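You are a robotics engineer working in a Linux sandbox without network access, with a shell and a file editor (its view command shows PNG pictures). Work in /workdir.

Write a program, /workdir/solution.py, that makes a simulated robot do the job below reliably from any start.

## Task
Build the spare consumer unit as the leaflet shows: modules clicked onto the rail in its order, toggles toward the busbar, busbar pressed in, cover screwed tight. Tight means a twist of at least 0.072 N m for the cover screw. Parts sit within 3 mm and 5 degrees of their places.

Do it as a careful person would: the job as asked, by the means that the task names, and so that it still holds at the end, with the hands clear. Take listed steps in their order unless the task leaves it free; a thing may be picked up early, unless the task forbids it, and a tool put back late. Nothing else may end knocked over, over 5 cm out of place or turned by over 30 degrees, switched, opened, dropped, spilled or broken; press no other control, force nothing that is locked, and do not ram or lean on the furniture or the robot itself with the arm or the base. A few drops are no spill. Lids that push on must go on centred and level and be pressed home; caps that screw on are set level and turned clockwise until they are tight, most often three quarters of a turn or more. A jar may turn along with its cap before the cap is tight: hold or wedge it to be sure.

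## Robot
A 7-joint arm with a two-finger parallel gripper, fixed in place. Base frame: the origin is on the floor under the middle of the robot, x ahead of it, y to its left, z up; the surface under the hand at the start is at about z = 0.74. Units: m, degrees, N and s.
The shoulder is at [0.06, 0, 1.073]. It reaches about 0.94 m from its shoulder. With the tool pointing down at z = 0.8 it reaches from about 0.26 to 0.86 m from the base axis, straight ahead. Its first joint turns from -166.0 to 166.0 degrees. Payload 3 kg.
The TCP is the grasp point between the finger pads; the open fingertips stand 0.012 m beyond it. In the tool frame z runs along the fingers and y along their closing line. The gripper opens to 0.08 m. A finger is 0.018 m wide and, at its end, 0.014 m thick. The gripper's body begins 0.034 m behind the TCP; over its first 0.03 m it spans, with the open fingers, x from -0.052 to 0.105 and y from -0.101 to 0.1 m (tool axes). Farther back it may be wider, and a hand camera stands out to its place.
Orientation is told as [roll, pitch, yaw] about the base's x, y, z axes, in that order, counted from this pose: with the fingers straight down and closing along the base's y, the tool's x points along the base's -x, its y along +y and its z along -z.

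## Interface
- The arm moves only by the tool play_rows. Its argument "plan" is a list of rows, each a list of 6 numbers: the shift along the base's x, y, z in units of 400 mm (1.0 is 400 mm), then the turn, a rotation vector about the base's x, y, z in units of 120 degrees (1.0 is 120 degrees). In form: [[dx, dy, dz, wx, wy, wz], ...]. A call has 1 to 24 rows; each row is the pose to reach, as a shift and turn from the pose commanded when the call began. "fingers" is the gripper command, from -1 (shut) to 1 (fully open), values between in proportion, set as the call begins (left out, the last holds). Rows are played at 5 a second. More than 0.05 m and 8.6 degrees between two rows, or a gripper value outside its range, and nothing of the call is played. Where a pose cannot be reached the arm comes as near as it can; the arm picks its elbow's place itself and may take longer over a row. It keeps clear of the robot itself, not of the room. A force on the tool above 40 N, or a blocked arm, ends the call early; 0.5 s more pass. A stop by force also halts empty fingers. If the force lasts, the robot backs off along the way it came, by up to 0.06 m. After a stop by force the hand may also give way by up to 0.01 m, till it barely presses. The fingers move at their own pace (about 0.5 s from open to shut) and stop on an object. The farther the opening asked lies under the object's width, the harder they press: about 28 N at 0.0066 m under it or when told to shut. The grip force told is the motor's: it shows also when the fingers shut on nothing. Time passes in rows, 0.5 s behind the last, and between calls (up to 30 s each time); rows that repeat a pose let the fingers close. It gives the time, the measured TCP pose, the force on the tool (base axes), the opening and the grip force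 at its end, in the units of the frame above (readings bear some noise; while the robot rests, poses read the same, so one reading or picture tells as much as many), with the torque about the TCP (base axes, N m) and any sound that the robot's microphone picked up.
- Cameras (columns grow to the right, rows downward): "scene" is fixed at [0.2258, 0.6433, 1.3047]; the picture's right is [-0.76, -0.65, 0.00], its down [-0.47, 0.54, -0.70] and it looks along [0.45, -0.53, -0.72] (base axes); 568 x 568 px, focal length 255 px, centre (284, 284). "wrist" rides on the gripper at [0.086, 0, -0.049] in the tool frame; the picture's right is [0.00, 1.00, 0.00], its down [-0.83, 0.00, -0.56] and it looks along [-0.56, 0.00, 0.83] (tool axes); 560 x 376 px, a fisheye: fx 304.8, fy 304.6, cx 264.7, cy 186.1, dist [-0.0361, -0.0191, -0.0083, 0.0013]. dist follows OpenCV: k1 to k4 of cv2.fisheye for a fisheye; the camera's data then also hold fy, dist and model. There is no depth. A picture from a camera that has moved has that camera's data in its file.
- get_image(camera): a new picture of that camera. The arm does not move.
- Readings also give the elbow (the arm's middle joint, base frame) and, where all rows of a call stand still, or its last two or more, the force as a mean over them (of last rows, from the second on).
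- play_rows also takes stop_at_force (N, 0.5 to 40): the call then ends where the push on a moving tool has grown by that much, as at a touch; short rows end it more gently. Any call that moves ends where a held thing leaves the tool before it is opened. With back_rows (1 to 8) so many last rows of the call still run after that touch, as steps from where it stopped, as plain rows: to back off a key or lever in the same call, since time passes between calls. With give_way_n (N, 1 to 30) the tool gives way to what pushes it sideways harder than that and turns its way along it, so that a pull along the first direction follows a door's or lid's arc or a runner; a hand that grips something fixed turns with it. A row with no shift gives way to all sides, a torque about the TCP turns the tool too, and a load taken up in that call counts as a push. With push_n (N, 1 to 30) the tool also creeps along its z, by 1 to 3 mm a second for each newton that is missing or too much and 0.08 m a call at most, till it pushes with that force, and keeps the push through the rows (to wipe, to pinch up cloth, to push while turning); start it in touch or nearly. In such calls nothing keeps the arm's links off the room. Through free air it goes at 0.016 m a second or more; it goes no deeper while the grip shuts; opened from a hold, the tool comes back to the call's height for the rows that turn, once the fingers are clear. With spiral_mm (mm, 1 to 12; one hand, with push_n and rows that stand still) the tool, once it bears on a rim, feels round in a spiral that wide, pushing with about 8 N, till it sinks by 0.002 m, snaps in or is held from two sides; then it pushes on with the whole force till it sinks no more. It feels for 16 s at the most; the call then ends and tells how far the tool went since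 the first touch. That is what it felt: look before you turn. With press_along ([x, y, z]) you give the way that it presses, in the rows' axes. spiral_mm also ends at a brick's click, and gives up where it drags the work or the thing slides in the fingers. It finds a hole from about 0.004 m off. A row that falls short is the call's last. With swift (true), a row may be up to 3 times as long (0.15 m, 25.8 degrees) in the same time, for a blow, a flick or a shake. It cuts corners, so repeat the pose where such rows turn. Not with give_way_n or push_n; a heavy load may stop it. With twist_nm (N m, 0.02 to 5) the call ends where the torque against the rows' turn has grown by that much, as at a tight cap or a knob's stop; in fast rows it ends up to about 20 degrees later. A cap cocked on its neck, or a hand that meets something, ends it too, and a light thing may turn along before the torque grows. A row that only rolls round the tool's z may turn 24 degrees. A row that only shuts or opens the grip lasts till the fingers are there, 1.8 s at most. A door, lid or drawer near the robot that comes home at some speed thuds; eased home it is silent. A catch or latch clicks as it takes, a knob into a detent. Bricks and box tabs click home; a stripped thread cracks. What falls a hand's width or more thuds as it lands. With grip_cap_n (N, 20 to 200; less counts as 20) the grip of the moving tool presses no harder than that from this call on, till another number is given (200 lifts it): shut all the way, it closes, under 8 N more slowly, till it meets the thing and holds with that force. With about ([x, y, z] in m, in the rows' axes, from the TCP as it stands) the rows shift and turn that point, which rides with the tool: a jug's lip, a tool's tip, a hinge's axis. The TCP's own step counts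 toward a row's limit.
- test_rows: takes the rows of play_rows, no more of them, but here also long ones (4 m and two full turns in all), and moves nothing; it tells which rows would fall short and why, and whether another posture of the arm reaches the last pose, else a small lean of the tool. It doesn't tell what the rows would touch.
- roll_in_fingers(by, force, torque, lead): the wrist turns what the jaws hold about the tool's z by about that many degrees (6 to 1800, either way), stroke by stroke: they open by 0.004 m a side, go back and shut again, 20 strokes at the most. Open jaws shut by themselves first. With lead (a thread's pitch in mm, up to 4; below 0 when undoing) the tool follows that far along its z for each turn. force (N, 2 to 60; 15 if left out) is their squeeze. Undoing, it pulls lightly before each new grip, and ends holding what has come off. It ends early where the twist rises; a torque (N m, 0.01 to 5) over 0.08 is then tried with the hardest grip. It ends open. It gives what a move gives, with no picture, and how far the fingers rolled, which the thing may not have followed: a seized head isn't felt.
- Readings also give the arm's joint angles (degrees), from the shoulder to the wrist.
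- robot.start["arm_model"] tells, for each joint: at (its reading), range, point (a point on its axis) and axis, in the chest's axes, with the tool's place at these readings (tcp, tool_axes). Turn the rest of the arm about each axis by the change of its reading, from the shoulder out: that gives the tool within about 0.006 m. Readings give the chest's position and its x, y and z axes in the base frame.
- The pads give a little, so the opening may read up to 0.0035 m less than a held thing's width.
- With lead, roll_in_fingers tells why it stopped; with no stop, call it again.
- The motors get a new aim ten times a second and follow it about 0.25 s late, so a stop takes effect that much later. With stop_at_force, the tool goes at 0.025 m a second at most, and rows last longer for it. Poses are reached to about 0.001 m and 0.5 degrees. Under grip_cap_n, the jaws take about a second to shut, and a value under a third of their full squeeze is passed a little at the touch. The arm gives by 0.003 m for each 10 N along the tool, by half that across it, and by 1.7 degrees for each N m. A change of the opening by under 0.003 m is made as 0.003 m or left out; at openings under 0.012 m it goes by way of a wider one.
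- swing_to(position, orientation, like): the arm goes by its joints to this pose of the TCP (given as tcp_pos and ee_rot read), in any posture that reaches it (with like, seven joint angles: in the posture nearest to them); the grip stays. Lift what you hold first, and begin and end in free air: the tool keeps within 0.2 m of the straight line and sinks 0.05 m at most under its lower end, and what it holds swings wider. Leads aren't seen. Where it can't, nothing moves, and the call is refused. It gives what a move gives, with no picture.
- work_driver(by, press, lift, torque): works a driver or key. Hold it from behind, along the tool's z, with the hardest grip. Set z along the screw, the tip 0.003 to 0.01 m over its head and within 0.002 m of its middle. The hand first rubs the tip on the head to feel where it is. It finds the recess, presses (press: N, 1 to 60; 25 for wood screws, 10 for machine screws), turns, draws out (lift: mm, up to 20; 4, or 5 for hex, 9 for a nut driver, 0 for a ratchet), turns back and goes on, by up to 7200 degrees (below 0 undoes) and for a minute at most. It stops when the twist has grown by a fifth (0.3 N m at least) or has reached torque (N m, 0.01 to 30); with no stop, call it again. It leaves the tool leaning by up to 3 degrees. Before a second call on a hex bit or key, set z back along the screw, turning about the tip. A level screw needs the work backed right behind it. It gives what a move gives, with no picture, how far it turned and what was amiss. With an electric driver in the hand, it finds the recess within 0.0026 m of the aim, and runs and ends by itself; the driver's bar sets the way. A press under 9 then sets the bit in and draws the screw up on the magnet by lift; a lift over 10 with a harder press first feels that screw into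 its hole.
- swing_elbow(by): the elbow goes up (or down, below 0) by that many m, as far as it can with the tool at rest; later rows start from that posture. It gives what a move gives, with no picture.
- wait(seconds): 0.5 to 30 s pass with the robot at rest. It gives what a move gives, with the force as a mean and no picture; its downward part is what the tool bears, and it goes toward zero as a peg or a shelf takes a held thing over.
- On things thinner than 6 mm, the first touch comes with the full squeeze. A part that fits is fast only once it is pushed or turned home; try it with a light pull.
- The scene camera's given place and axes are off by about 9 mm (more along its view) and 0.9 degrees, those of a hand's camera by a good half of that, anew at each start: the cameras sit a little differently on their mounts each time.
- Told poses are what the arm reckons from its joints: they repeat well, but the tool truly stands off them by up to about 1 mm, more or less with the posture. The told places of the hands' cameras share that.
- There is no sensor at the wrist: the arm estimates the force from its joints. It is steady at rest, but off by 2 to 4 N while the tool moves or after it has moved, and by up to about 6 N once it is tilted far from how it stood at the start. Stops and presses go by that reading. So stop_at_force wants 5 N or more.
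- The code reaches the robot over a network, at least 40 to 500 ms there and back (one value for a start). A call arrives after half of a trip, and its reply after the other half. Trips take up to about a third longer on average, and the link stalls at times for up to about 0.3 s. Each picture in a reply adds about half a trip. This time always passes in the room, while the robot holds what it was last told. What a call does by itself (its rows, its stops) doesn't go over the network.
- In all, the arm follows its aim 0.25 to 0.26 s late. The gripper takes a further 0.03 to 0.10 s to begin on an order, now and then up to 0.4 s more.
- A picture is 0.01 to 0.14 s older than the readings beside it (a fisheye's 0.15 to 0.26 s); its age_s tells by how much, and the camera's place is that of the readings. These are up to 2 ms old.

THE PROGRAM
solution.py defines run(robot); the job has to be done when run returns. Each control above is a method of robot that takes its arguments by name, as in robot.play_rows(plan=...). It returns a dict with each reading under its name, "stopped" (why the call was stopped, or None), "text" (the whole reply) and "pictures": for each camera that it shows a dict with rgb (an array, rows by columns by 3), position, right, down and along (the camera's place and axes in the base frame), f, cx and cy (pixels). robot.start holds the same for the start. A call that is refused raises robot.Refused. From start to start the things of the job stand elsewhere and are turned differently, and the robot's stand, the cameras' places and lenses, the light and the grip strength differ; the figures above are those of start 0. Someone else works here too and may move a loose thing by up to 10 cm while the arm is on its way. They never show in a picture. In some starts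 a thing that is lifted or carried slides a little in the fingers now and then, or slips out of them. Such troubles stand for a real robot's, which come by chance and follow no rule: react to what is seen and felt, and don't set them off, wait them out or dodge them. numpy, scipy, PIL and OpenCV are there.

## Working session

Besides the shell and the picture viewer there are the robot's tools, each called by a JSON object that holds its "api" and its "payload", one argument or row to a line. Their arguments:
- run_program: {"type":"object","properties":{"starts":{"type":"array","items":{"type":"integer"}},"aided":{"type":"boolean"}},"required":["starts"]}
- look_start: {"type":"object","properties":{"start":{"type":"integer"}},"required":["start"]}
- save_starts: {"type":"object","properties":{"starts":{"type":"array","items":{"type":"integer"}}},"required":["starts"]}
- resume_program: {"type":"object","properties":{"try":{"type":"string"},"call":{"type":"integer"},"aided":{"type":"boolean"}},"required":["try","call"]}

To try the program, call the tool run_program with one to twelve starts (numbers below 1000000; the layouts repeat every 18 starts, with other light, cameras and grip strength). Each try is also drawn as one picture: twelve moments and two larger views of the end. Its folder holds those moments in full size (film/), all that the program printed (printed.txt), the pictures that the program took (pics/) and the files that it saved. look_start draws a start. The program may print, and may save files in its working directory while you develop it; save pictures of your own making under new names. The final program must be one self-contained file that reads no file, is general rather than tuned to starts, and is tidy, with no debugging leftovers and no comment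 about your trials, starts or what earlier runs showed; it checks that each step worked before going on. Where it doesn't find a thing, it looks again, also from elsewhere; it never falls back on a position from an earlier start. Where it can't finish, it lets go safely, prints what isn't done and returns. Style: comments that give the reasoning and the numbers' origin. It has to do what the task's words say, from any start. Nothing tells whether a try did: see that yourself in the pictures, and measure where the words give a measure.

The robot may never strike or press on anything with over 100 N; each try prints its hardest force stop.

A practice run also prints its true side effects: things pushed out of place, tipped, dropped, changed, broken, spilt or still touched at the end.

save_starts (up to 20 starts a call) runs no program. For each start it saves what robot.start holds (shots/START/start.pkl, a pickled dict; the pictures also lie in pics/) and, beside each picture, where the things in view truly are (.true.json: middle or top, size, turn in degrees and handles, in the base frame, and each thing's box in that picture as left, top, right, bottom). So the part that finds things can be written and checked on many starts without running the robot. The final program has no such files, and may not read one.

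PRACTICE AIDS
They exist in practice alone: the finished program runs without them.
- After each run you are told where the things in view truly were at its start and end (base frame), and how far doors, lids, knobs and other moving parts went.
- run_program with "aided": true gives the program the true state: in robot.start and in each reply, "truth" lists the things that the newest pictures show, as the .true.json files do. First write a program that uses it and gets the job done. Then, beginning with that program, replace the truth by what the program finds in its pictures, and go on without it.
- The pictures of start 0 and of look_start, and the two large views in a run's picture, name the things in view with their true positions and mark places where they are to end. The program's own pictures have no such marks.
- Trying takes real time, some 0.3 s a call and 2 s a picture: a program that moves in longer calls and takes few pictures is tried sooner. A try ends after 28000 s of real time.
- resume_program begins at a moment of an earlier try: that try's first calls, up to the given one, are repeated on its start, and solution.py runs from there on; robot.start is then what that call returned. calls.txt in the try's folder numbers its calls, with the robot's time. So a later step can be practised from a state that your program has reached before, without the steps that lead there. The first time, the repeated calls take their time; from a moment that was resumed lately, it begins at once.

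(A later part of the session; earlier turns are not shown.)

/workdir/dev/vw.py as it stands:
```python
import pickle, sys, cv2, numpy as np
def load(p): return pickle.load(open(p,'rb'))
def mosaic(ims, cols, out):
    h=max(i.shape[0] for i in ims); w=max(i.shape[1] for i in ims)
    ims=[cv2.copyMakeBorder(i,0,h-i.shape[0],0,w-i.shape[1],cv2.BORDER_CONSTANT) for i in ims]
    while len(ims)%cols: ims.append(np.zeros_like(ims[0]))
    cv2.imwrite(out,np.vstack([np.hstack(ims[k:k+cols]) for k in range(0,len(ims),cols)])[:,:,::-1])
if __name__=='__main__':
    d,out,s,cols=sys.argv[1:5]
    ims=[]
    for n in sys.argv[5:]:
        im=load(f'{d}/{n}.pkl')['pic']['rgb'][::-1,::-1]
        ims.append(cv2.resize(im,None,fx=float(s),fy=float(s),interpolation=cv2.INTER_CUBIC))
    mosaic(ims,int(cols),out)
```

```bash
    pickle.dump(dict(pic=p, tool=self.arm.pose, opening=self.arm.opening, mount=self.mount.error, base=self.base.pose,
                     clock=self.arm.reply['clock'],
                     things={t.name: t.pose for t in getattr(self, 'loose', [])}), open(f'v{_count[0]:03d}.pkl', 'wb'))
    view = View(picture, self.arm.pose, self.arm.opening, self.mount); view.number = _count[0]
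    return view
Bench.snap = _saving_snap
EOF
cat > dev/t4.py <<'EOF'
def run(robot):
    t=time.process_time()
    arm = Arm(robot); b = Bench(arm)
    try:
        b.find_board(); n=_count[0]
        b.calibrate()
        print('views', n, 'base', b.base.pose[:3,3].round(4), round(b.heading,2), 'mount', (b.mount.error*1000).round(1), 'cpu', round(time.process_time()-t,1))
        for x, y, d, yaw, dip in [(-.08,-.36,.3,0,80), (-.10,-.18,.3,0,85), (-.12,0,.28,0,85), (-.10,.16,.28,0,85), (-.04,.30,.3,0,80), (-.02,.38,.3,40,70), (.03,.27,.27,90,65), (-.16,.05,.25,90,70), (-.16,-.2,.25,-70,70)]:
            b.look(b.at(x,y,0), d, b.heading+yaw, dip)
        b.look(b.at(.2,-.07,.08), .3, b.heading, 45)
    except Trouble as e:
        print('TROUBLE', e, arm.reply['joint angles'])
EOF
cat > build.sh <<'EOF'
#!/bin/bash
cd /workdir; cat src/[a-z]_*.py "$@" > solution.py; python3 -c "import ast;ast.parse(open('solution.py').read())"
EOF
chmod +x build.sh; ./build.sh dev/hooks.py dev/t4.py; cat > dev/off.py <<'EOF'
"""offline access to the library and to saved views"""
import glob, pickle, sys, time
exec(''.join(open(f).read() for f in sorted(glob.glob('/workdir/src/[a-z]_*.py'))))
from vw import mosaic
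def loadv(path, mount=None):
    d = pickle.load(open(path, 'rb')); p = dict(d['pic']); p['rgb'] = cv2.imdecode(p['jpg'], 1)
    if mount is None: mount = Mount(); mount.error = d['mount']
    v = View(p, d['tool'], d['opening'], mount); v.d = d; v.raw = p['rgb']; return v
def draw(v, things, sc=1.5, others=(), crop=None, color=(255,0,255)):
    im = cv2.resize(v.raw, None, fx=sc, fy=sc, interpolation=cv2.INTER_CUBIC); U=[]
    for t in things:
        if t.pose is None: continue
        uv = v.outline(t, [o for o in (*others,*things) if o is not t and o.pose is not None])[1]; U.append(uv)
        for u in (uv+.5)*sc-.5: cv2.circle(im,(int(u[0]*16),int(u[1]*16)),9,color,-1,cv2.LINE_AA,4)
    if crop and U and len(U:=np.vstack(U)):
        a=np.maximum(U.min(0)-crop,0)*sc; b=(U.max(0)+crop)*sc; im=im[int(a[1]):int(b[1]),int(a[0]):int(b[0])]
    return np.ascontiguousarray(im[::-1, ::-1])
EOF
cd dev; python3 - <<'EOF'
import time; t=time.time()
from off import *
print('load',time.time()-t)
s=pickle.load(open('../shots/0/start.pkl','rb')); J=Joints(s)
t=time.time()
print([np.round(x,1) for x in J.solve([tool_pose((.47,-.335,.755),0,45),tool_pose((.68,-.335,.755),0,-35),tool_pose((.85,0,.8),0,0),tool_pose((.87,0,.8),0,0),tool_pose((.613,.59,.81),90,0)])],time.time()-t)
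for i in range(18):
    s=pickle.load(open(f'../shots/{i}/start.pkl','rb')); v=View(s['pictures']['wrist'],read_pose(s),.08,Mount()); t=time.time(); b=find_base(v)
    print(i,None if b is None else (b.pose[:3,3].round(3),round(bearing(b.pose[:3,0]),1)),round(time.time()-t,1),end='; ')
EOF
```

```text
load 0.6139993667602539
[array([[ -31.5,   48.4,   -0.2,   95.4,  -22.2,   77.6,  -18.6],
       [ -27.6,   50.3,    2.3,   96. ,   82.6,   13.2, -105.2],
       [  -0. ,   68.2,    0. ,   49.7,   -0. ,   62.1,   -0. ],
       [  -0. ,   81.1,    0. ,   32. ,   -0. ,   72.9,   -0. ],
       [  46.8,   79.3,    0. ,   32. ,   -0. ,   72.9,  -43.1]]), array([50.6, 46.2, 17.7, -1. , -1. ])] 0.006929159164428711
0 (array([0.603, 0.249, 0.757]), np.float64(-0.5)) 0.3; 1 (array([0.359, 0.569, 0.76 ]), np.float64(44.6)) 0.4; 2 (array([0.359, 0.487, 0.747]), np.float64(44.3)) 1.3; 3 (array([0.597, 0.201, 0.762]), np.float64(0.3)) 0.2; 4 (array([0.35 , 0.49 , 0.756]), np.float64(44.6)) 0.9; 5 (array([0.601, 0.199, 0.75 ]), np.float64(-0.5)) 0.3; 6 None 0.7; 7 None 0.2; 8 (array([0.356, 0.557, 0.747]), np.float64(44.3)) 0.2; 9 (array([0.416, 0.56 , 0.753]), np.float64(45.4)) 0.2; 10 (array([0.597, 0.197, 0.743]), np.float64(-0.0)) 0.3; 11 (array([0.386, 0.524, 0.757]), np.float64(44.7)) 1.5; 12 (array([0.663, 0.255, 0.745]), np.float64(-0.6)) 1.2; 13 None 0.8; 14 None 0.2; 15 (array([0.389, 0.531, 0.758]), np.float64(45.3)) 1.6; 16 None 0.2; 17 (array([0.563, 0.498, 0.749]), np.float64(44.5)) 0.7; 
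```

```bash
cd /workdir && ls -la . src dev runs | head -120 && cat build.sh && cat src/a_geom.py
```

```text
.:
total 72
drwxr-xr-x  8 agent agent  4096 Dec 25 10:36 .
drwxr-xr-x 22 root  root   4096 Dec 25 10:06 ..
-rwxr-xr-x  1 agent agent   126 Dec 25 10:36 build.sh
drwxr-xr-x  2 agent agent  4096 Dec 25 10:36 dev
drwxr-xr-x  2 agent agent  4096 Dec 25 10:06 pics
drwxr-xr-x  5 agent agent  4096 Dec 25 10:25 runs
drwxr-xr-x 20 agent agent  4096 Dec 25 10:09 shots
-rw-r--r--  1 agent agent 36474 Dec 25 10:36 solution.py
drwxr-xr-x  2 agent agent  4096 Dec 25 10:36 src
drwxr-xr-x  3 agent agent  4096 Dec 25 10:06 start0

dev:
total 76
drwxr-xr-x 2 agent agent  4096 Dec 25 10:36 .
drwxr-xr-x 8 agent agent  4096 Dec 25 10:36 ..
-rw-r--r-- 1 agent agent  1168 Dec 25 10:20 g1.py
-rw-r--r-- 1 agent agent   726 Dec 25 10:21 g2.py
-rw-r--r-- 1 agent agent  1806 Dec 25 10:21 g3.py
-rw-r--r-- 1 agent agent   911 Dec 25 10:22 g4.py
-rw-r--r-- 1 agent agent  3928 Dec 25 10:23 g5.py
-rw-r--r-- 1 agent agent  2040 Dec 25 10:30 g6.py
-rw-r--r-- 1 agent agent 10542 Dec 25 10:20 geo.py
-rw-r--r-- 1 agent agent   748 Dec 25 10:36 hooks.py
-rw-r--r-- 1 agent agent  1092 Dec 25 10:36 off.py
-rw-r--r-- 1 agent agent   994 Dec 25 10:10 t1.py
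-rw-r--r-- 1 agent agent  2408 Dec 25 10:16 t2.py
-rw-r--r-- 1 agent agent  1962 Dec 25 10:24 t3.py
-rw-r--r-- 1 agent agent   719 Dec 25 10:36 t4.py
-rw-r--r-- 1 agent agent   708 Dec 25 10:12 vw.py
-rw-r--r-- 1 agent agent  2500 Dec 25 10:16 xlib.py

runs:
total 20
drwxr-xr-x 5 agent agent 4096 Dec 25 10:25 .
drwxr-xr-x 8 agent agent 4096 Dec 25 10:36 ..
drwxr-xr-x 4 agent agent 4096 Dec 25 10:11 002_start0
drwxr-xr-x 4 agent agent 4096 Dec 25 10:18 003_start10
drwxr-xr-x 4 agent agent 4096 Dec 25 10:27 004_start10

src:
total 56
drwxr-xr-x 2 agent agent  4096 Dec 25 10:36 .
drwxr-xr-x 8 agent agent  4096 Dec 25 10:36 ..
-rw-r--r-- 1 agent agent 12409 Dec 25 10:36 a_geom.py
-rw-r--r-- 1 agent agent  7227 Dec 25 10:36 b_arm.py
-rw-r--r-- 1 agent agent  9325 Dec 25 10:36 c_sight.py
-rw-r--r-- 1 agent agent  1679 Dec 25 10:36 d_find.py
-rw-r--r-- 1 agent agent  4367 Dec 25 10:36 e_bench.py
#!/bin/bash
cd /workdir; cat src/[a-z]_*.py "$@" > solution.py; python3 -c "import ast;ast.parse(open('solution.py').read())"
"""Builds the spare consumer unit: nine modules, the busbar, the cover and its two screws.

The parts are known by their shapes. The hand camera finds each one, the shape's edges are
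fitted to the pictures, and every grip is planned against all the shapes found so far.

Lengths are in metres unless a table says mm. Poses are 4x4 matrices in the robot's base
frame. The "board frame" stands on the board under the middle of the unit, with x toward
the terminal strips, y to the left along the rail and z up.
"""
import itertools

import cv2
import numpy as np
from scipy.optimize import least_squares
from scipy.spatial.transform import Rotation

MM = 0.001
X, Y, Z = np.eye(3)


class Trouble(Exception):
    """A step went wrong in a way that a fresh look and another go may mend."""


class Slipped(Trouble):
    """The held thing has left the fingers."""


# ---------------------------------------------------------------------------- poses

def pose(at=(0, 0, 0), rotation=None):
    result = np.eye(4)
    result[:3, 3] = at
    if rotation is not None:
        result[:3, :3] = rotation
    return result


def shift(x=0.0, y=0.0, z=0.0):
    return pose((x, y, z))


def turn(axis, degrees):
    return pose(rotation=cv2.Rodrigues(np.radians(degrees) * np.asarray(axis, float))[0])


def inverse(m):
    return pose(-m[:3, :3].T @ m[:3, 3], m[:3, :3].T)


def carry(m, points):
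    """Points of the frame m, told in the frame that m is told in."""
    return np.asarray(points) @ m[:3, :3].T + m[:3, 3]


def unit(v):
    return v / np.maximum(np.linalg.norm(v, axis=-1, keepdims=True), 1e-12)


def rotation_between(a, b):
    """The rotation vector (radians, base axes) that turns pose a into pose b."""
    return Rotation.from_matrix(b[:3, :3] @ a[:3, :3].T).as_rotvec()


def gap(a, b):
    """How far two poses are apart: (metres, degrees)."""
    return np.linalg.norm(a[:3, 3] - b[:3, 3]), np.degrees(np.linalg.norm(rotation_between(a, b)))


def nudged(m, step, pivot):
    """m shifted by step[:3] and turned by the rotation vector step[3:] about a point."""
    rotation = cv2.Rodrigues(np.array(step[3:], float))[0]
    return pose(pivot + step[:3] - rotation @ pivot, rotation) @ m


def blend(a, b, part):
    step = np.r_[b[:3, 3] - a[:3, 3], rotation_between(a, b)]
    return nudged(a, step * part, a[:3, 3])


def bearing(v):
    return np.degrees(np.arctan2(v[1], v[0]))


def wrap(degrees):
    return (degrees + 180) % 360 - 180


FINGERS_DOWN = np.diag([-1.0, 1.0, -1.0, 1.0])


def tool_pose(at, yaw, pitch=0.0):
    """A positive pitch lifts the camera's side of the hand; the closing line stays level."""
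    return pose(at) @ turn(Z, yaw) @ turn(Y, pitch) @ FINGERS_DOWN


def tool_yaw(m):
    return bearing(m[:3, 1]) - 90


# ---------------------------------------------------------------------------- shapes

class Shape:
    """A solid of boxes (x0, x1, y0, y1, z0, z1, paint) and of cylinders along z
    (x, y, radius, z0, z1, paint), with drilled holes (x, y, radius, z). All in mm."""

    def __init__(self, boxes=(), cylinders=(), holes=(), step=2.5):
        self.boxes = np.sort(np.array([b[:6] for b in boxes], float).reshape(-1, 3, 2), 2) * MM
        self.cylinders = np.array([c[:5] for c in cylinders], float).reshape(-1, 5) * MM
        self.holes = np.array(holes, float).reshape(-1, 4) * MM
        self.paints = np.array([part[-1] for part in (*boxes, *cylinders)] + ["air"])
        self.step = step * MM
        round_hulls = [[[x - r, x + r], [y - r, y + r], [z0, z1]]
                       for x, y, r, z0, z1 in self.cylinders]
        self.hulls = np.concatenate([self.boxes, np.reshape(round_hulls, (-1, 3, 2))])
        self.low, self.high = self.hulls[:, :, 0].min(0), self.hulls[:, :, 1].max(0)
        self.middle = (self.low + self.high) / 2
        self.radius = np.linalg.norm(self.high - self.middle)
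        self.edges, self.tangents = self._edges()
        self.skin, self.normals, self.skin_paints = self._skin()

    def _spread(self, low, high, step=None):
        count = max(1, int((high - low) / (step or self.step)))
        return low + (np.arange(count) + 0.5) / count * (high - low)

    def _ring(self, radius):
        angles = self._spread(0, 2 * np.pi, min(0.5, self.step / radius))
        return np.stack([np.cos(angles), np.sin(angles), 0 * angles], 1)

    def _distances(self, points):
        """Signed distance of each point to each part."""
        p = points[:, None]
        over = np.maximum(self.boxes[:, :, 0] - p, p - self.boxes[:, :, 1])
        x, y, radius, z0, z1 = self.cylinders.T
        round_over = np.stack([np.hypot(p[..., 0] - x, p[..., 1] - y) - radius,
                               np.maximum(z0 - p[..., 2], p[..., 2] - z1)], 2)
        return np.hstack([np.linalg.norm(np.maximum(o, 0), axis=2) + np.minimum(o.max(2), 0)
                          for o in (over, round_over)])

    def distance(self, points):
        return self._distances(points).min(1)

    def paint_at(self, points):
        inside = self._distances(points) <= 0
        return self.paints[np.c_[inside, np.ones(len(points), bool)].argmax(1)]

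    def _edges(self):
        """Points on the creases and paint borders, with the direction of each."""
        rows = []  # point, and the two directions across its edge
        for box, k in itertools.product(self.boxes, range(3)):
            i, j = (k + 1) % 3, (k + 2) % 3
            for a, b, c in itertools.product(box[i], box[j], self._spread(*box[k])):
                rows.append((np.roll([c, a, b], k), np.eye(3)[i], np.eye(3)[j]))
        for x, y, radius, z0, z1 in self.cylinders:
            rows += [(e * radius + (x, y, z), e, Z) for z in (z0, z1) for e in self._ring(radius)]
        p, a, b = np.array(rows).transpose(1, 0, 2)
        around = np.stack([self.paint_at(p + 0.1 * MM * (s * a + t * b))
                           for s in (1, -1) for t in (1, -1)], 1)
        air = (around == "air").sum(1)
        kinds = np.array([len(set(row)) for row in around])
        real = (air % 2 == 1) | ((air == 2) & (kinds == 3))
        points, tangents = [p[real]], [np.cross(a, b)[real]]
        for x, y, radius, z in self.holes:
            points.append(self._ring(radius) * radius + (x, y, z))
            tangents.append(np.cross(Z, self._ring(radius)))
        return np.vstack(points), np.vstack(tangents)

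    def _skin(self):
        """Points on the faces, with their normals and paints."""
        rows = []
        for box, k, side in itertools.product(self.boxes, range(3), (0, 1)):
            across = [self._spread(*box[(k + n) % 3], 2 * self.step) for n in (1, 2)]
            rows += [(np.roll([box[k, side], a, b], k), np.eye(3)[k] * (2 * side - 1))
                     for a, b in itertools.product(*across)]
        for x, y, radius, z0, z1 in self.cylinders:
            rows += [(e * radius + (x, y, z), e) for e in self._ring(radius)[::2]
                     for z in self._spread(z0, z1, 2 * self.step)]
            rows += [((x, y, z0), -Z), ((x, y, z1), Z)]
        p, n = np.array(rows).transpose(1, 0, 2)
        bare = self.distance(p + 0.1 * MM * n) > 0
        return p[bare], n[bare], self.paint_at(p[bare] - 0.1 * MM * n[bare])

    def outline(self, eye):
        """The edges, and the contours that the cylinders show to an eye at this place."""
        points, tangents = [self.edges], [self.tangents]
        for x, y, radius, z0, z1 in self.cylinders:
            toward = eye[:2] - (x, y)
            half = np.arccos(min(1.0, radius / np.linalg.norm(toward)))
            z = self._spread(z0, z1)
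            for angle in np.arctan2(toward[1], toward[0]) + np.array([half, -half]):
                side = np.array([np.cos(angle), np.sin(angle), 0]) * radius * 1.005 + (x, y, 0)
                points.append(side + z[:, None] * Z)
                tangents.append(np.tile(Z, (len(z), 1)))
        return np.vstack(points), np.vstack(tangents)

    def depth(self, eye, rays):
        """How far each ray from the eye runs before it meets the solid."""
        rays = np.where(np.abs(rays) < 1e-9, 1e-9, rays)
        a, b = ((self.hulls[:, :, side] - eye) / rays[:, None] for side in (0, 1))
        near, far = np.minimum(a, b).max(2), np.maximum(a, b).min(2)
        if len(self.cylinders):
            off = eye[:2] - self.cylinders[:, :2]
            qa, qb = (rays[:, :2] ** 2).sum(1)[:, None], rays[:, :2] @ off.T
            root = np.sqrt(np.maximum(qb ** 2 - qa * ((off ** 2).sum(1) - self.cylinders[:, 2] ** 2), 0))
            first = len(self.boxes)
            near[:, first:] = np.maximum(near[:, first:], (-qb - root) / qa)
            far[:, first:] = np.minimum(far[:, first:], (-qb + root) / qa)
        return np.where((near < far) & (near > 0), near, np.inf).min(1)


# The parts' sizes in mm, as measured on the parts themselves.
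BOTH = (1, -1)
PITCH = 18 * MM          # of the modules on the rail; a module is 0.5 mm narrower
SEAT = 6.5 * MM          # a clicked module's foot over the board: rail 11.5 less notch 5
POST_Y = 113 * MM        # the threaded posts, and the cover's holes
POST_TOP = 69 * MM
COVER_TOP = 36.7 * MM    # over the cover's skirt; the plate is 3 mm thick
BENCH = -12 * MM         # the board's thickness

BASE = Shape(
    boxes=[(-75, 75, -128, 128, 0, 3.9, "white")]
    + [(72 * s, 75 * s, -128, 128, 3.9, 41.8, "white") for s in BOTH]
    + [(-72, 72, 125 * s, 128 * s, 3.9, 41.8, "white") for s in BOTH]
    + [(-17, 17, -103, 103, 3.9, 11.3, "steel")]
    + [(-13.8, 13.8, 99.6 * s, 103 * s, 11.3, 21.3, "grey") for s in BOTH]
    + [(54.3, 66.2, 12.2 * s, 95.7 * s, 3.9, 24.6, "green" if s > 0 else "blue") for s in BOTH]
    + [(56, 64, 14 * s, 93.8 * s, 24.6, 32.2, "brass") for s in BOTH],
    cylinders=[(0, 113 * s, 5.95, 3.9, 68.9, "steel") for s in BOTH]
    + [(64 * s, 117 * t, 3.9, 3.9, 68, "steel") for s in BOTH for t in BOTH],
    holes=[(0, 113 * s, 2.6, 68.9) for s in BOTH], step=3.5)

# The board, with its two yellow rims, the busbar's slotted rest and the screws' block.
BOARD = Shape(
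    boxes=[(-197.8, 97.8, -430, 430, -12, 0, "board")]
    + [(-197.8, 97.8, 422.8 * s, 430 * s, 0, 7, "yellow") for s in BOTH]
    + [(-150 + 1.6 * s, -150 + 11.9 * s, -49.8, 49.8, 0, 11.8, "wood") for s in BOTH]
    + [(-181.8, -157.8, -250.1, -170.2, 0, 15.7, "wood")],
    holes=[(-169.8, y, 2.75, 15.7) for y in (-233, -187.2)], step=5)

COVER = Shape(
    boxes=[(23 * s, 78.3 * s, -131.4, 131.4, 33.7, 36.7, "white") for s in BOTH]
    + [(-23, 23, 99.5 * s, 131.4 * s, 33.7, 36.7, "white") for s in BOTH]
    + [(75.5 * s, 78.3 * s, -131.4, 131.4, 0, 33.7, "white") for s in BOTH]
    + [(-75.5, 75.5, 128.5 * s, 131.4 * s, 0, 33.7, "white") for s in BOTH]
    + [(40.3 * s, 51.7 * s, -44.5, 44.5, 36.7, 51.4, "grey") for s in BOTH],
    holes=[(0, 113 * s, 2.85, 36.7) for s in BOTH], step=3.5)

BUSBAR = Shape(
    boxes=[(-4.2, 4.2, -69.8, 69.8, 8.8, 16.8, "orange"), (-4.2, 4.2, -13.9, 13.9, 16.8, 25.8, "orange")]
    + [(-0.8, 0.8, y - 3, y + 3, 0, 8.8, "copper") for y in range(-63, 64, 18)], step=1.5)

# The screw's origin is the top of its head, the driver's is its tip; z runs to head and butt.
SCREW = Shape(cylinders=[(0, 0, 4.2, -4, 0, "steel"), (0, 0, 2.4, -17.5, -4, "steel")], step=0.7)
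DRIVER = Shape(cylinders=[(0, 0, 2.8, 2, 101, "steel"), (0, 0, 13.7, 101, 125, "orange"),
                          (0, 0, 15, 125, 141, "black"), (0, 0, 16.6, 141, 189, "black"),
                          (0, 0, 16.3, 189, 198, "orange"), (0, 0, 11, 198, 204, "orange")], step=2)


def module_shape(units, nose, toggle):
    """A module on its foot, x along its length; slot and toggle are at the end toward -x."""
    half = 9 * units - 0.27
    boxes = [(18 * s, 42 * s, -half, half, 0, 5.2, "white") for s in BOTH]
    boxes += [(-42, 42, -half, half, 5.2, 33, "white"), (-42, -37, -half, half, 33, 44.1, "white"),
              (-34, 42, -half, half, 33, 44.1, "white"), (-22.4, 22.4, -half, half, 44.1, 68, nose)]
    if toggle:
        boxes.append((-15.3, -9.5, 2.7 - half, half - 2.7, 68, 75.3, toggle))
    return Shape(boxes, step=2)


class Thing:
    """A shape and where it is; the pose is None until it has been found."""

    def __init__(self, name, shape, where=None):
        self.name, self.shape, self.pose = name, shape, where

    @property
    def middle(self):
        return carry(self.pose, self.shape.middle)
```

```bash
cd /workdir && cat src/b_arm.py src/c_sight.py
```

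```text
# ---------------------------------------------------------------------------- the arm

def read_pose(reply):
    rotation = Rotation.from_euler("xyz", reply["ee_rot"], degrees=True).as_matrix()
    return pose(reply["tcp_pos"], rotation) @ FINGERS_DOWN


class Joints:
    """The arm's kinematics from robot.start, to tell beforehand which poses it can reach."""

    def __init__(self, start):
        model = start["arm_model"]
        chest = pose(start["chest position"], np.transpose(start["chest axes"]))
        self.zero = np.radians(model["at"])
        self.axes = unit(np.array(model["axis"]) @ chest[:3, :3].T)
        self.points = carry(chest, model["point"])
        self.tool = chest @ pose(model["tcp"], np.transpose(model["tool_axes"]))
        self.limits = np.array(model["range"], float)
        # The elbow is straight at 27 degrees, where the arm is singular; stay short of that.
        self.limits[3, 0] = 32

    def forward(self, angles):
        """For rows of joint angles (radians): the tool's poses, the joints' axes and points."""
        frame = np.tile(np.eye(4), (len(angles), 1, 1))
        axes, points = [], []
        for axis, point, angle in zip(self.axes, self.points, (angles - self.zero).T):
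            axes.append(frame[:, :3, :3] @ axis)
            points.append(frame[:, :3, :3] @ point + frame[:, :3, 3])
            step = np.tile(np.eye(4), (len(angles), 1, 1))
            step[:, :3, :3] = Rotation.from_rotvec(angle[:, None] * axis).as_matrix()
            step[:, :3, 3] = point - step[:, :3, :3] @ point
            frame = frame @ step
        return frame @ self.tool, np.stack(axes, 1), np.stack(points, 1)

    def roll_for(self, goal):
        """The last joint's angle if the arm stood in one upright plane (degrees)."""
        middle = self.limits[6].mean()
        return middle + wrap(bearing(goal[:3, 3] - self.points[0]) - tool_yaw(goal) - middle)

    def solve(self, goals):
        """Elbow-up postures (degrees) for tool poses, and each one's ease: the degrees that
        are left to the nearest joint limit, or -1 where the pose is out of reach."""
        goals = np.array(goals).reshape(-1, 4, 4)
        q = np.radians([[bearing(g[:3, 3] - self.points[0]), 30, 0, 100, 0, 50, self.roll_for(g)]
                        for g in goals])
        low, high = np.radians(self.limits).T
        freedom = np.array([1, 1, 0.1, 1, 1, 1, 1])  # the elbow stays nearly in that plane
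        for _ in range(25):
            tools, axes, points = self.forward(q)
            twist = Rotation.from_matrix(goals[:, :3, :3] @ tools[:, :3, :3].transpose(0, 2, 1))
            miss = np.hstack([goals[:, :3, 3] - tools[:, :3, 3], 0.3 * twist.as_rotvec()])
            jacobian = np.concatenate([np.cross(axes, tools[:, None, :3, 3] - points), 0.3 * axes], 2)
            jacobian *= freedom[:, None]
            gram = jacobian.transpose(0, 2, 1) @ jacobian + 3e-4 * np.eye(6)
            step = (jacobian @ np.linalg.solve(gram, miss[..., None]))[..., 0] * freedom
            q = np.clip(q + step / np.maximum(1, np.abs(step).max(1, keepdims=True) / 0.4), low, high)
        ease = np.degrees(np.minimum(q - low, high - q).min(1))
        return np.degrees(q), np.where(np.linalg.norm(miss, axis=1) < 1.5 * MM, ease, -1.0)


class Arm:
    """Moves in straight lines. Rows count from the commanded pose, which the robot doesn't
    tell: aim keeps track of it, and is set anew from the reading wherever nothing pushes."""

    def __init__(self, robot):
        self.robot = robot
        self.joints = Joints(robot.start)
        self._note(robot.start)
        self.aim = self.pose

    def _note(self, reply):
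        self.reply = reply
        self.pose = read_pose(reply)
        self.opening = reply["gripper_width"]
        self.force = np.array(reply.get("mean force", reply["force"]), float)
        self.snapped = "snap" in str(reply.get("heard", ""))
        return reply

    def call(self, control, **arguments):
        """Any control that moves the arm by itself."""
        reply = self._note(getattr(self.robot, control)(**arguments))
        self.aim = self.pose
        return reply

    def play(self, goals, **options):
        """Plays poses as rows; gives the reason if the robot stopped before the last."""
        for first in range(0, len(goals), 24):
            part = goals[first:first + 24]
            rows = [[*((g[:3, 3] - self.aim[:3, 3]) / 0.4),
                     *(np.degrees(rotation_between(self.aim, g)) / 120)] for g in part]
            stopped = self._note(self.robot.play_rows(plan=rows, **options))["stopped"]
            self.aim = self.pose if stopped else part[-1]
            if stopped:
                return stopped
        return None

    @staticmethod
    def line(start, goal, step, swing=8.0):
        metres, degrees = gap(start, goal)
        count = max(1, int(np.ceil(max(metres / step, degrees / swing))))
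        return [blend(start, goal, (k + 1) / count) for k in range(count)]

    def move(self, *goals, step=0.04, swing=8.0, **options):
        """Through free air, by way of the given poses. Anything in the way is trouble."""
        rows = []
        for goal in goals:
            rows += self.line(rows[-1] if rows else self.aim, goal, step, swing)
        stopped = self.play(rows + rows[-1:], **options)
        self.aim = self.pose
        metres, degrees = gap(self.pose, goals[-1])
        if stopped or metres > 5 * MM or degrees > 3:
            raise Trouble(stopped or f"the arm fell {metres / MM:.0f} mm and {degrees:.0f} degrees short")

    def settle(self, goal, **options):
        """A move, with what is left of the arm's 1 mm of tracking error taken out."""
        self.move(goal, **options)
        for _ in range(2):
            metres, degrees = gap(self.pose, goal)
            if metres > 0.35 * MM or degrees > 0.25:
                self.move(goal)

    def grip(self, opening):
        """Sets the fingers; a row that stands still lasts until they are there."""
        self.play([self.aim] * 2, fingers=float(np.clip(opening / 0.04 - 1, -1, 1)))

    def route(self, goal, height):
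        """Poses that lead up to a height, across, and down to the goal. The hand turns
        the way that keeps its last joint inside its range, and goes round the robot."""
        start = self.aim
        a, b = (shift(z=max(0, height - m[2, 3])) @ m for m in (start, goal))
        azimuths = [bearing(m[:3, 3] - self.joints.points[0]) for m in (a, b)]
        spin = (azimuths[1] - azimuths[0]) - (self.joints.roll_for(b) - self.reply["joint angles"][6])
        spin += wrap(tool_yaw(b) - tool_yaw(a) - spin)
        unspun = pose(b[:3, 3], turn(Z, -spin)[:3, :3] @ b[:3, :3])
        count = max(1, int(np.ceil(max(abs(spin), abs(azimuths[1] - azimuths[0])) / 20)))
        across = []
        for part in np.arange(1, count + 1) / count:
            m = blend(a, unspun, part)
            radius = np.interp(part, (0, 1), [np.hypot(*p[:2, 3]) for p in (a, b)])
            at = (*(unit(m[:2, 3]) * max(np.hypot(*m[:2, 3]), min(radius, 0.5))), m[2, 3])
            across.append(pose(at, turn(Z, spin * part)[:3, :3] @ m[:3, :3]))
        return [a] + across + [goal]


# ---------------------------------------------------------------------------- pictures

def hand_shape(opening):
    """The fingers and the hand's body as the camera sees them, a little oversize (tool frame)."""
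    half = opening / MM / 2
    return [(-10.5, 10.5, s * (half - 1), s * (half + 15), -8, 10.5) for s in BOTH] \
        + [(-12, 12, s * (half + 5), s * (half + 30), -40, -6) for s in BOTH] \
        + [(-34, 34, -104, 104, -104, -34)]


class Boxes(Shape):
    """Bare boxes (mm) that only hide things or stand in the way."""

    def __init__(self, boxes):
        self.boxes = self.hulls = np.sort(np.reshape(boxes, (-1, 3, 2)), 2) * MM
        self.cylinders = np.zeros((0, 5))
        self.low, self.high = self.hulls[:, :, 0].min(0), self.hulls[:, :, 1].max(0)
        self.middle = (self.low + self.high) / 2
        self.radius = np.linalg.norm(self.high - self.middle)


class Mount:
    """How the hand camera truly sits, as a correction to its told place (camera frame)."""

    def __init__(self):
        self.error = np.zeros(6)

    @property
    def pose(self):
        return nudged(np.eye(4), self.error, np.zeros(3))


class View:
    """One picture of the hand camera, with all that is needed to measure in it."""

    def __init__(self, picture, tool, opening, mount):
        axes = np.transpose([picture[k] for k in ("right", "down", "along")])
        self.told = pose(picture["position"], Rotation.from_matrix(axes).as_matrix())
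        self.mount, self.tool = mount, tool
        self.hand = Thing("hand", Boxes(hand_shape(opening)), tool)
        self.focus = np.array([picture["f"], picture["fy"]])
        self.centre = np.array([picture["cx"], picture["cy"]])
        self.lens = np.r_[np.array(picture["dist"])[::-1], 1.0]
        self.rgb = cv2.GaussianBlur(np.float32(picture["rgb"]), (0, 0), 0.7)
        self.slopes = [cv2.Sobel(self.rgb, cv2.CV_32F, *d) / 8 for d in ((1, 0), (0, 1))]

    @property
    def pose(self):
        return self.told @ self.mount.pose

    def project(self, points):
        """Pixels of points in the base frame (cv2.fisheye's model)."""
        p = carry(inverse(self.pose), points)
        off_axis = np.hypot(p[..., 0], p[..., 1]) + 1e-12
        angle = np.minimum(np.arctan2(off_axis, p[..., 2]), 1.15)
        return p[..., :2] * (angle * np.polyval(self.lens, angle ** 2) / off_axis)[..., None] \
            * self.focus + self.centre

    def rays(self, pixels):
        flat = (np.asarray(pixels) - self.centre) / self.focus
        bent = np.linalg.norm(flat, axis=-1, keepdims=True)
        angle = bent
        for _ in range(6):
            angle = np.minimum(bent / np.polyval(self.lens, angle ** 2), 1.15)
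        return np.concatenate([unit(flat) * np.sin(angle), np.cos(angle)], -1) @ self.pose[:3, :3].T

    def on_level(self, pixels, height):
        eye, rays = self.pose[:3, 3], self.rays(pixels)
        return eye + rays * ((height - eye[2]) / np.minimum(rays[..., 2:], -0.05))

    def sees(self, points, things=()):
        """Which points are in the picture's usable part and hidden by none of the things."""
        camera = self.pose
        eye = camera[:3, 3]
        ranges = np.linalg.norm(points - eye, axis=1)
        rays = (points - eye) / ranges[:, None]
        pixels = self.project(points)
        # The lens's image circle ends a little beyond 52 degrees off its axis.
        seen = (rays @ camera[:3, 2] > 0.615) & (pixels > 3).all(1) \
            & (pixels < np.array(self.rgb.shape[1::-1]) - 4).all(1)
        for thing in (self.hand, *things):
            toward = thing.middle - eye
            along = np.clip(rays @ toward, 0, ranges)
            near = seen & (np.linalg.norm(rays * along[:, None] - toward, axis=1) < thing.shape.radius)
            if near.any():
                depth = thing.shape.depth(carry(inverse(thing.pose), eye), rays[near] @ thing.pose[:3, :3])
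                seen[near] = depth > ranges[near] - 0.4 * MM
        return seen

    def sample(self, image, pixels):
        flat = np.float32(pixels).reshape(-1, 2)
        padded = np.resize(flat, (-(-len(flat) // 1024), 1024, 2))  # remap limits each side's length
        values = cv2.remap(image, padded, None, cv2.INTER_LINEAR, borderMode=cv2.BORDER_REPLICATE)
        return values.reshape(-1, *image.shape[2:])[:len(flat)].reshape(*pixels.shape[:-1], *image.shape[2:])

    def outline(self, thing, others):
        """The thing's edge points that this picture shows: points, pixels and pixel normals."""
        points, tangents = thing.shape.outline(carry(inverse(thing.pose), self.pose[:3, 3]))
        points, tangents = carry(thing.pose, points), tangents @ thing.pose[:3, :3].T
        seen = self.sees(points, (thing, *others))
        points, pixels = points[seen], self.project(points[seen])
        along = unit(self.project(points + 0.1 * MM * tangents[seen]) - pixels)
        return points, pixels, along[:, ::-1] * (1, -1)

    def contrast(self, pixels, normals):
        """The colour's slope across each normal; zero where the slope runs another way."""
        gx, gy = (self.sample(slope, pixels) for slope in self.slopes)
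        nx, ny = normals[..., :1], normals[..., 1:]
        across = np.sqrt(((gx * nx + gy * ny) ** 2).mean(-1))
        along = np.sqrt(((gy * nx - gx * ny) ** 2).mean(-1))
        return np.where(along < 0.7 * across, across, 0)

    def nearest_edges(self, pixels, normals, reach):
        """For each point, the pixels along its normal to the likeliest edge, and a weight."""
        offsets = np.arange(-reach - 0.7, reach + 0.71, 0.7)
        profile = self.contrast(pixels[:, None] + offsets[:, None] * normals[:, None], normals[:, None])
        left, peak, right = profile[:, :-2], profile[:, 1:-1], profile[:, 2:]
        # The pictures' grain makes slopes of up to about 1.5 grey levels a pixel.
        merit = np.sqrt(peak) * np.exp(-1.5 * (offsets[1:-1] / reach) ** 2) \
            * ((peak >= left) & (peak > right) & (peak > 1.5))
        best = (np.arange(len(pixels)), merit.argmax(1))
        a, b, c = left[best], peak[best], right[best]
        fraction = np.where(a * c > 0, 0.5 * (a - c) / np.minimum(a - 2 * b + c, -1e-6), 0)
        return offsets[1:-1][best[1]] + 0.7 * fraction, np.minimum(b / 8, 1) * (merit[best] > 0)


# How far a fit may move a thing at a time: x, y, z, then the turns about them (radians).
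FREE = np.array([0.005, 0.005, 0.005, 0.1, 0.1, 0.1])
LEVEL = np.array([0.005, 0.005, 0.005, 1e-6, 1e-6, 0.1])
RESTING = np.array([0.005, 0.005, 1e-6, 1e-6, 1e-6, 0.1])
# The hand camera is off its told place by about 5 mm and half a degree.
MOUNT_SPREAD = np.array([0.005] * 3 + [0.01] * 3)


def fit(thing, views, others=(), reaches=(5, 3, 2, 1.5), give=FREE, mount=None):
    """Moves the thing, and the camera's mount if given, until its edges lie on those of
    the pictures. Gives the share of the edges in sight that are found where they should be."""
    for reach in reaches:
        pivot = thing.middle
        rows, misses, weights = [np.zeros((0, 12))], [np.zeros(0)], [np.zeros(0)]
        for view in views:
            points, pixels, normals = view.outline(thing, others)
            if len(points) < 3:
                continue
            miss, weight = view.nearest_edges(pixels, normals, reach)
            slope = np.stack([((view.project(points + 1e-5 * e) - pixels) * normals).sum(1) / 1e-5
                              for e in np.eye(3)], 1)
            camera = view.pose
            rows.append(np.hstack([slope, np.cross(points - pivot, slope), -slope @ camera[:3, :3],
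                                   -np.cross(points - camera[:3, 3], slope) @ camera[:3, :3]]))
            misses.append(miss)
            weights.append(weight)
        rows, misses, weights = np.vstack(rows), np.concatenate(misses), np.concatenate(weights)
        if np.count_nonzero(weights) < 10:
            return 0.0
        prior = np.r_[give, MOUNT_SPREAD if mount else np.full(6, 1e-9)] ** -2.0
        pull = prior * np.r_[np.zeros(6), mount.error if mount else np.zeros(6)]
        step = np.zeros(12)
        for k in range(8):  # Cauchy weights, narrowing from the reach to 0.4 pixels
            w = weights / (1 + ((misses - rows @ step) / max(0.4, reach / (1 + k))) ** 2)
            step = np.linalg.solve(rows.T @ (rows * w[:, None]) + np.diag(prior), rows.T @ (w * misses) - pull)
        thing.pose = nudged(thing.pose, step[:6], pivot)
        if mount:
            mount.error = mount.error + step[6:]
    return float(np.mean((weights > 0) & (np.abs(misses - rows @ step) < 0.8)))


def slide(thing, views, others, shifts):
    """Shifts the thing by whichever of the shifts lays its edges on the most contrast."""
    merit = np.zeros(len(shifts))
    for view in views:
        points, _, normals = view.outline(thing, others)
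        if len(points):
            every = 1 + len(points) // 300
            pixels = view.project(points[::every] + shifts[:, None])
            merit += np.minimum(view.contrast(pixels, normals[::every]), 8).sum(1) * every
    thing.pose = pose(shifts[merit.argmax()]) @ thing.pose


def grid(reach, step, a=X, b=Y):
    line = np.arange(-round(reach / step), round(reach / step) + 1) * step
    return (line[:, None, None] * a + line[:, None] * b).reshape(-1, 3)
```

```bash
cd /workdir && cat src/d_find.py src/e_bench.py dev/hooks.py dev/t4.py dev/off.py
```

```text
# ---------------------------------------------------------------------------- colours

def hue_masks(rgb):
    hue, saturation, value = cv2.split(cv2.cvtColor(np.float32(rgb), cv2.COLOR_RGB2HSV))
    vivid = (saturation > 0.33) & (value > 18)
    return {"green": vivid & (hue > 90) & (hue < 170), "blue": vivid & (hue > 195) & (hue < 250)}


def blobs(mask, smallest):
    count, labels, stats, _ = cv2.connectedComponentsWithStats(np.uint8(mask))
    return [np.argwhere(labels == k)[:, ::-1] for k in range(1, count) if stats[k, 4] >= smallest]


def find_base(view):
    """The unit's base in one picture, or None. Its green and its blue terminal strip lie
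    108 mm apart, which makes a guess of each such pair; the edges then decide."""
    board_top = 0.74 - BENCH  # the task gives the bench's height roughly
    masks = hue_masks(view.rgb)
    spots = {paint: [view.on_level(b, board_top + 0.014).mean(0) for b in blobs(masks[paint], 25)]
             for paint in ("green", "blue")}
    best, best_share = None, 0.45
    for green, blue in itertools.product(spots["green"], spots["blue"]):
        if abs(np.linalg.norm(green - blue) - 0.108) > 0.025:
            continue
        for skew in (0, -5, 5):
            base = Thing("base", BASE, pose((*(green + blue)[:2] / 2, board_top))
                         @ turn(Z, bearing(green - blue) - 90 + skew) @ shift(x=-0.056))
            slide(base, [view], (), grid(0.021, 0.0015))
            share = fit(base, [view], reaches=(5, 4, 3, 2, 1.5), give=LEVEL)
            if share > best_share and view.sees(carry(base.pose, BASE.edges)).mean() > 0.6:
                best, best_share = base, share
    return best


# ---------------------------------------------------------------------------- the bench

class Bench:
    """What is known of the things on the bench, and the looking that finds it out."""

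    def __init__(self, arm):
        self.arm, self.mount = arm, Mount()
        self.base, self.board = Thing("base", BASE), Thing("board", BOARD)
        picture = arm.robot.start["pictures"]["wrist"]
        self.camera = inverse(arm.pose) @ View(picture, arm.pose, arm.opening, self.mount).told

    def snap(self):
        picture = self.arm.robot.get_image(camera="wrist")["pictures"]["wrist"]
        return View(picture, self.arm.pose, self.arm.opening, self.mount)

    def tool_to_see(self, target, distance, yaw, dip):
        """The tool's pose from which the camera looks at the target along a heading,
        dipped by so many degrees under the horizontal."""
        own_dip = np.degrees(np.arcsin(self.camera[2, 2]))
        tool = tool_pose((0, 0, 0), yaw, dip - own_dip)
        camera = tool @ self.camera
        return pose(target - distance * camera[:3, 2] - camera[:3, 3]) @ tool

    def look(self, target, distance, yaw, dip):
        """A picture from as near to the asked side as the arm reaches with ease."""
        wishes = sorted(itertools.product((0, -15, 15, -30, 30, -50, 50, -75, 75), (0, -8, -16, -24, -32)),
                        key=lambda w: abs(w[0]) + 2 * abs(w[1]))
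        tools = [self.tool_to_see(target, distance, yaw + a, max(40, dip + b)) for a, b in wishes]
        ease = self.arm.joints.solve(tools)[1]
        tool = tools[int(np.argmax(np.minimum(ease, 10)))]
        self.arm.move(*self.arm.route(tool, min(tool[2, 3], self.arm.aim[2, 3])), step=0.045)
        return self.snap()

    def at(self, x=0.0, y=0.0, z=0.0):
        """A point of the board frame."""
        return carry(self.base.pose, (x, y, z))

    @property
    def heading(self):
        return bearing(self.base.pose[:3, 0])

    def find_board(self):
        """Looks down from high up, first where the hand stands and then further round."""
        ahead = bearing(self.arm.pose[:3, 3])
        for swing in (0, 35, -35, -70, 70, -105, 105):
            azimuth = np.clip(ahead + swing, -120, 120)
            view = self.look(carry(turn(Z, azimuth), (0.6, 0, 0.75)), 0.42, azimuth, 72)
            base = find_base(view)
            if base:
                self.base = base
                return
        raise Trouble("the unit's base is nowhere to be seen")

    def calibrate(self):
        """The base is fixed, so views of it from all round tell both where it is and how
        the camera sits: turning the hand shows the offset across the tool, tilting it the
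        offset along the tool. Each view differs little enough from the last to be matched."""
        views = []
        for yaw, dip, distance in ((0, 80, 0.27), (0, 48, 0.24), (45, 66, 0.24), (90, 56, 0.22),
                                   (100, 88, 0.24), (150, 80, 0.25), (-60, 60, 0.24)):
            view = self.look(self.at(z=0.02), distance, self.heading + yaw, dip)
            # First the base alone is laid into the new picture; its edges found there
            # are then within the joint fit's reach.
            seen = Thing("base", BASE, self.base.pose)
            slide(seen, [view], (), grid(0.012, 0.001, *view.pose[:3, :2].T))
            fit(seen, [view], reaches=(5, 4, 3, 2, 1.5))
            views.append((view, inverse(view.pose) @ seen.pose))
            self._solve_mount(views)
        share = fit(self.base, [view for view, _ in views], reaches=(2, 1.5, 1.5), give=LEVEL, mount=self.mount)
        self.board.pose = self.base.pose
        if share < 0.5:
            raise Trouble("the pictures of the base don't agree")
        return [view for view, _ in views]

    def _solve_mount(self, sightings):
        corners = np.array(list(itertools.product(*zip(BASE.low, BASE.high))))

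        def misses(x):
            self.mount.error = x[:6]
            self.base.pose = pose(x[6:9]) @ turn(Z, x[9])
            apart = [carry(view.pose @ seen, corners) - carry(self.base.pose, corners) for view, seen in sightings]
            return np.r_[np.ravel(apart) / MM, x[:6] / MOUNT_SPREAD]

        start = np.r_[self.mount.error, self.base.pose[:3, 3], self.heading]
        misses(least_squares(misses, start, loss="soft_l1", x_scale="jac").x)


# ---- development hooks
import pickle, time
_snap = Bench.snap
_count = [0]
def _saving_snap(self):
    picture = self.arm.robot.get_image(camera="wrist")["pictures"]["wrist"]
    _count[0] += 1
    p = {k: v for k, v in picture.items() if k != 'rgb'}
    p['jpg'] = cv2.imencode('.png', np.asarray(picture['rgb']))[1]
    pickle.dump(dict(pic=p, tool=self.arm.pose, opening=self.arm.opening, mount=self.mount.error, base=self.base.pose,
                     clock=self.arm.reply['clock'],
                     things={t.name: t.pose for t in getattr(self, 'loose', [])}), open(f'v{_count[0]:03d}.pkl', 'wb'))
    view = View(picture, self.arm.pose, self.arm.opening, self.mount); view.number = _count[0]
    return view
Bench.snap = _saving_snap
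def run(robot):
    t=time.process_time()
    arm = Arm(robot); b = Bench(arm)
    try:
        b.find_board(); n=_count[0]
        b.calibrate()
        print('views', n, 'base', b.base.pose[:3,3].round(4), round(b.heading,2), 'mount', (b.mount.error*1000).round(1), 'cpu', round(time.process_time()-t,1))
        for x, y, d, yaw, dip in [(-.08,-.36,.3,0,80), (-.10,-.18,.3,0,85), (-.12,0,.28,0,85), (-.10,.16,.28,0,85), (-.04,.30,.3,0,80), (-.02,.38,.3,40,70), (.03,.27,.27,90,65), (-.16,.05,.25,90,70), (-.16,-.2,.25,-70,70)]:
            b.look(b.at(x,y,0), d, b.heading+yaw, dip)
        b.look(b.at(.2,-.07,.08), .3, b.heading, 45)
    except Trouble as e:
        print('TROUBLE', e, arm.reply['joint angles'])
"""offline access to the library and to saved views"""
import glob, pickle, sys, time
exec(''.join(open(f).read() for f in sorted(glob.glob('/workdir/src/[a-z]_*.py'))))
from vw import mosaic
def loadv(path, mount=None):
    d = pickle.load(open(path, 'rb')); p = dict(d['pic']); p['rgb'] = cv2.imdecode(p['jpg'], 1)
    if mount is None: mount = Mount(); mount.error = d['mount']
    v = View(p, d['tool'], d['opening'], mount); v.d = d; v.raw = p['rgb']; return v
def draw(v, things, sc=1.5, others=(), crop=None, color=(255,0,255)):
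    im = cv2.resize(v.raw, None, fx=sc, fy=sc, interpolation=cv2.INTER_CUBIC); U=[]
    for t in things:
        if t.pose is None: continue
        uv = v.outline(t, [o for o in (*others,*things) if o is not t and o.pose is not None])[1]; U.append(uv)
        for u in (uv+.5)*sc-.5: cv2.circle(im,(int(u[0]*16),int(u[1]*16)),9,color,-1,cv2.LINE_AA,4)
    if crop and U and len(U:=np.vstack(U)):
        a=np.maximum(U.min(0)-crop,0)*sc; b=(U.max(0)+crop)*sc; im=im[int(a[1]):int(b[1]),int(a[0]):int(b[0])]
    return np.ascontiguousarray(im[::-1, ::-1])
```

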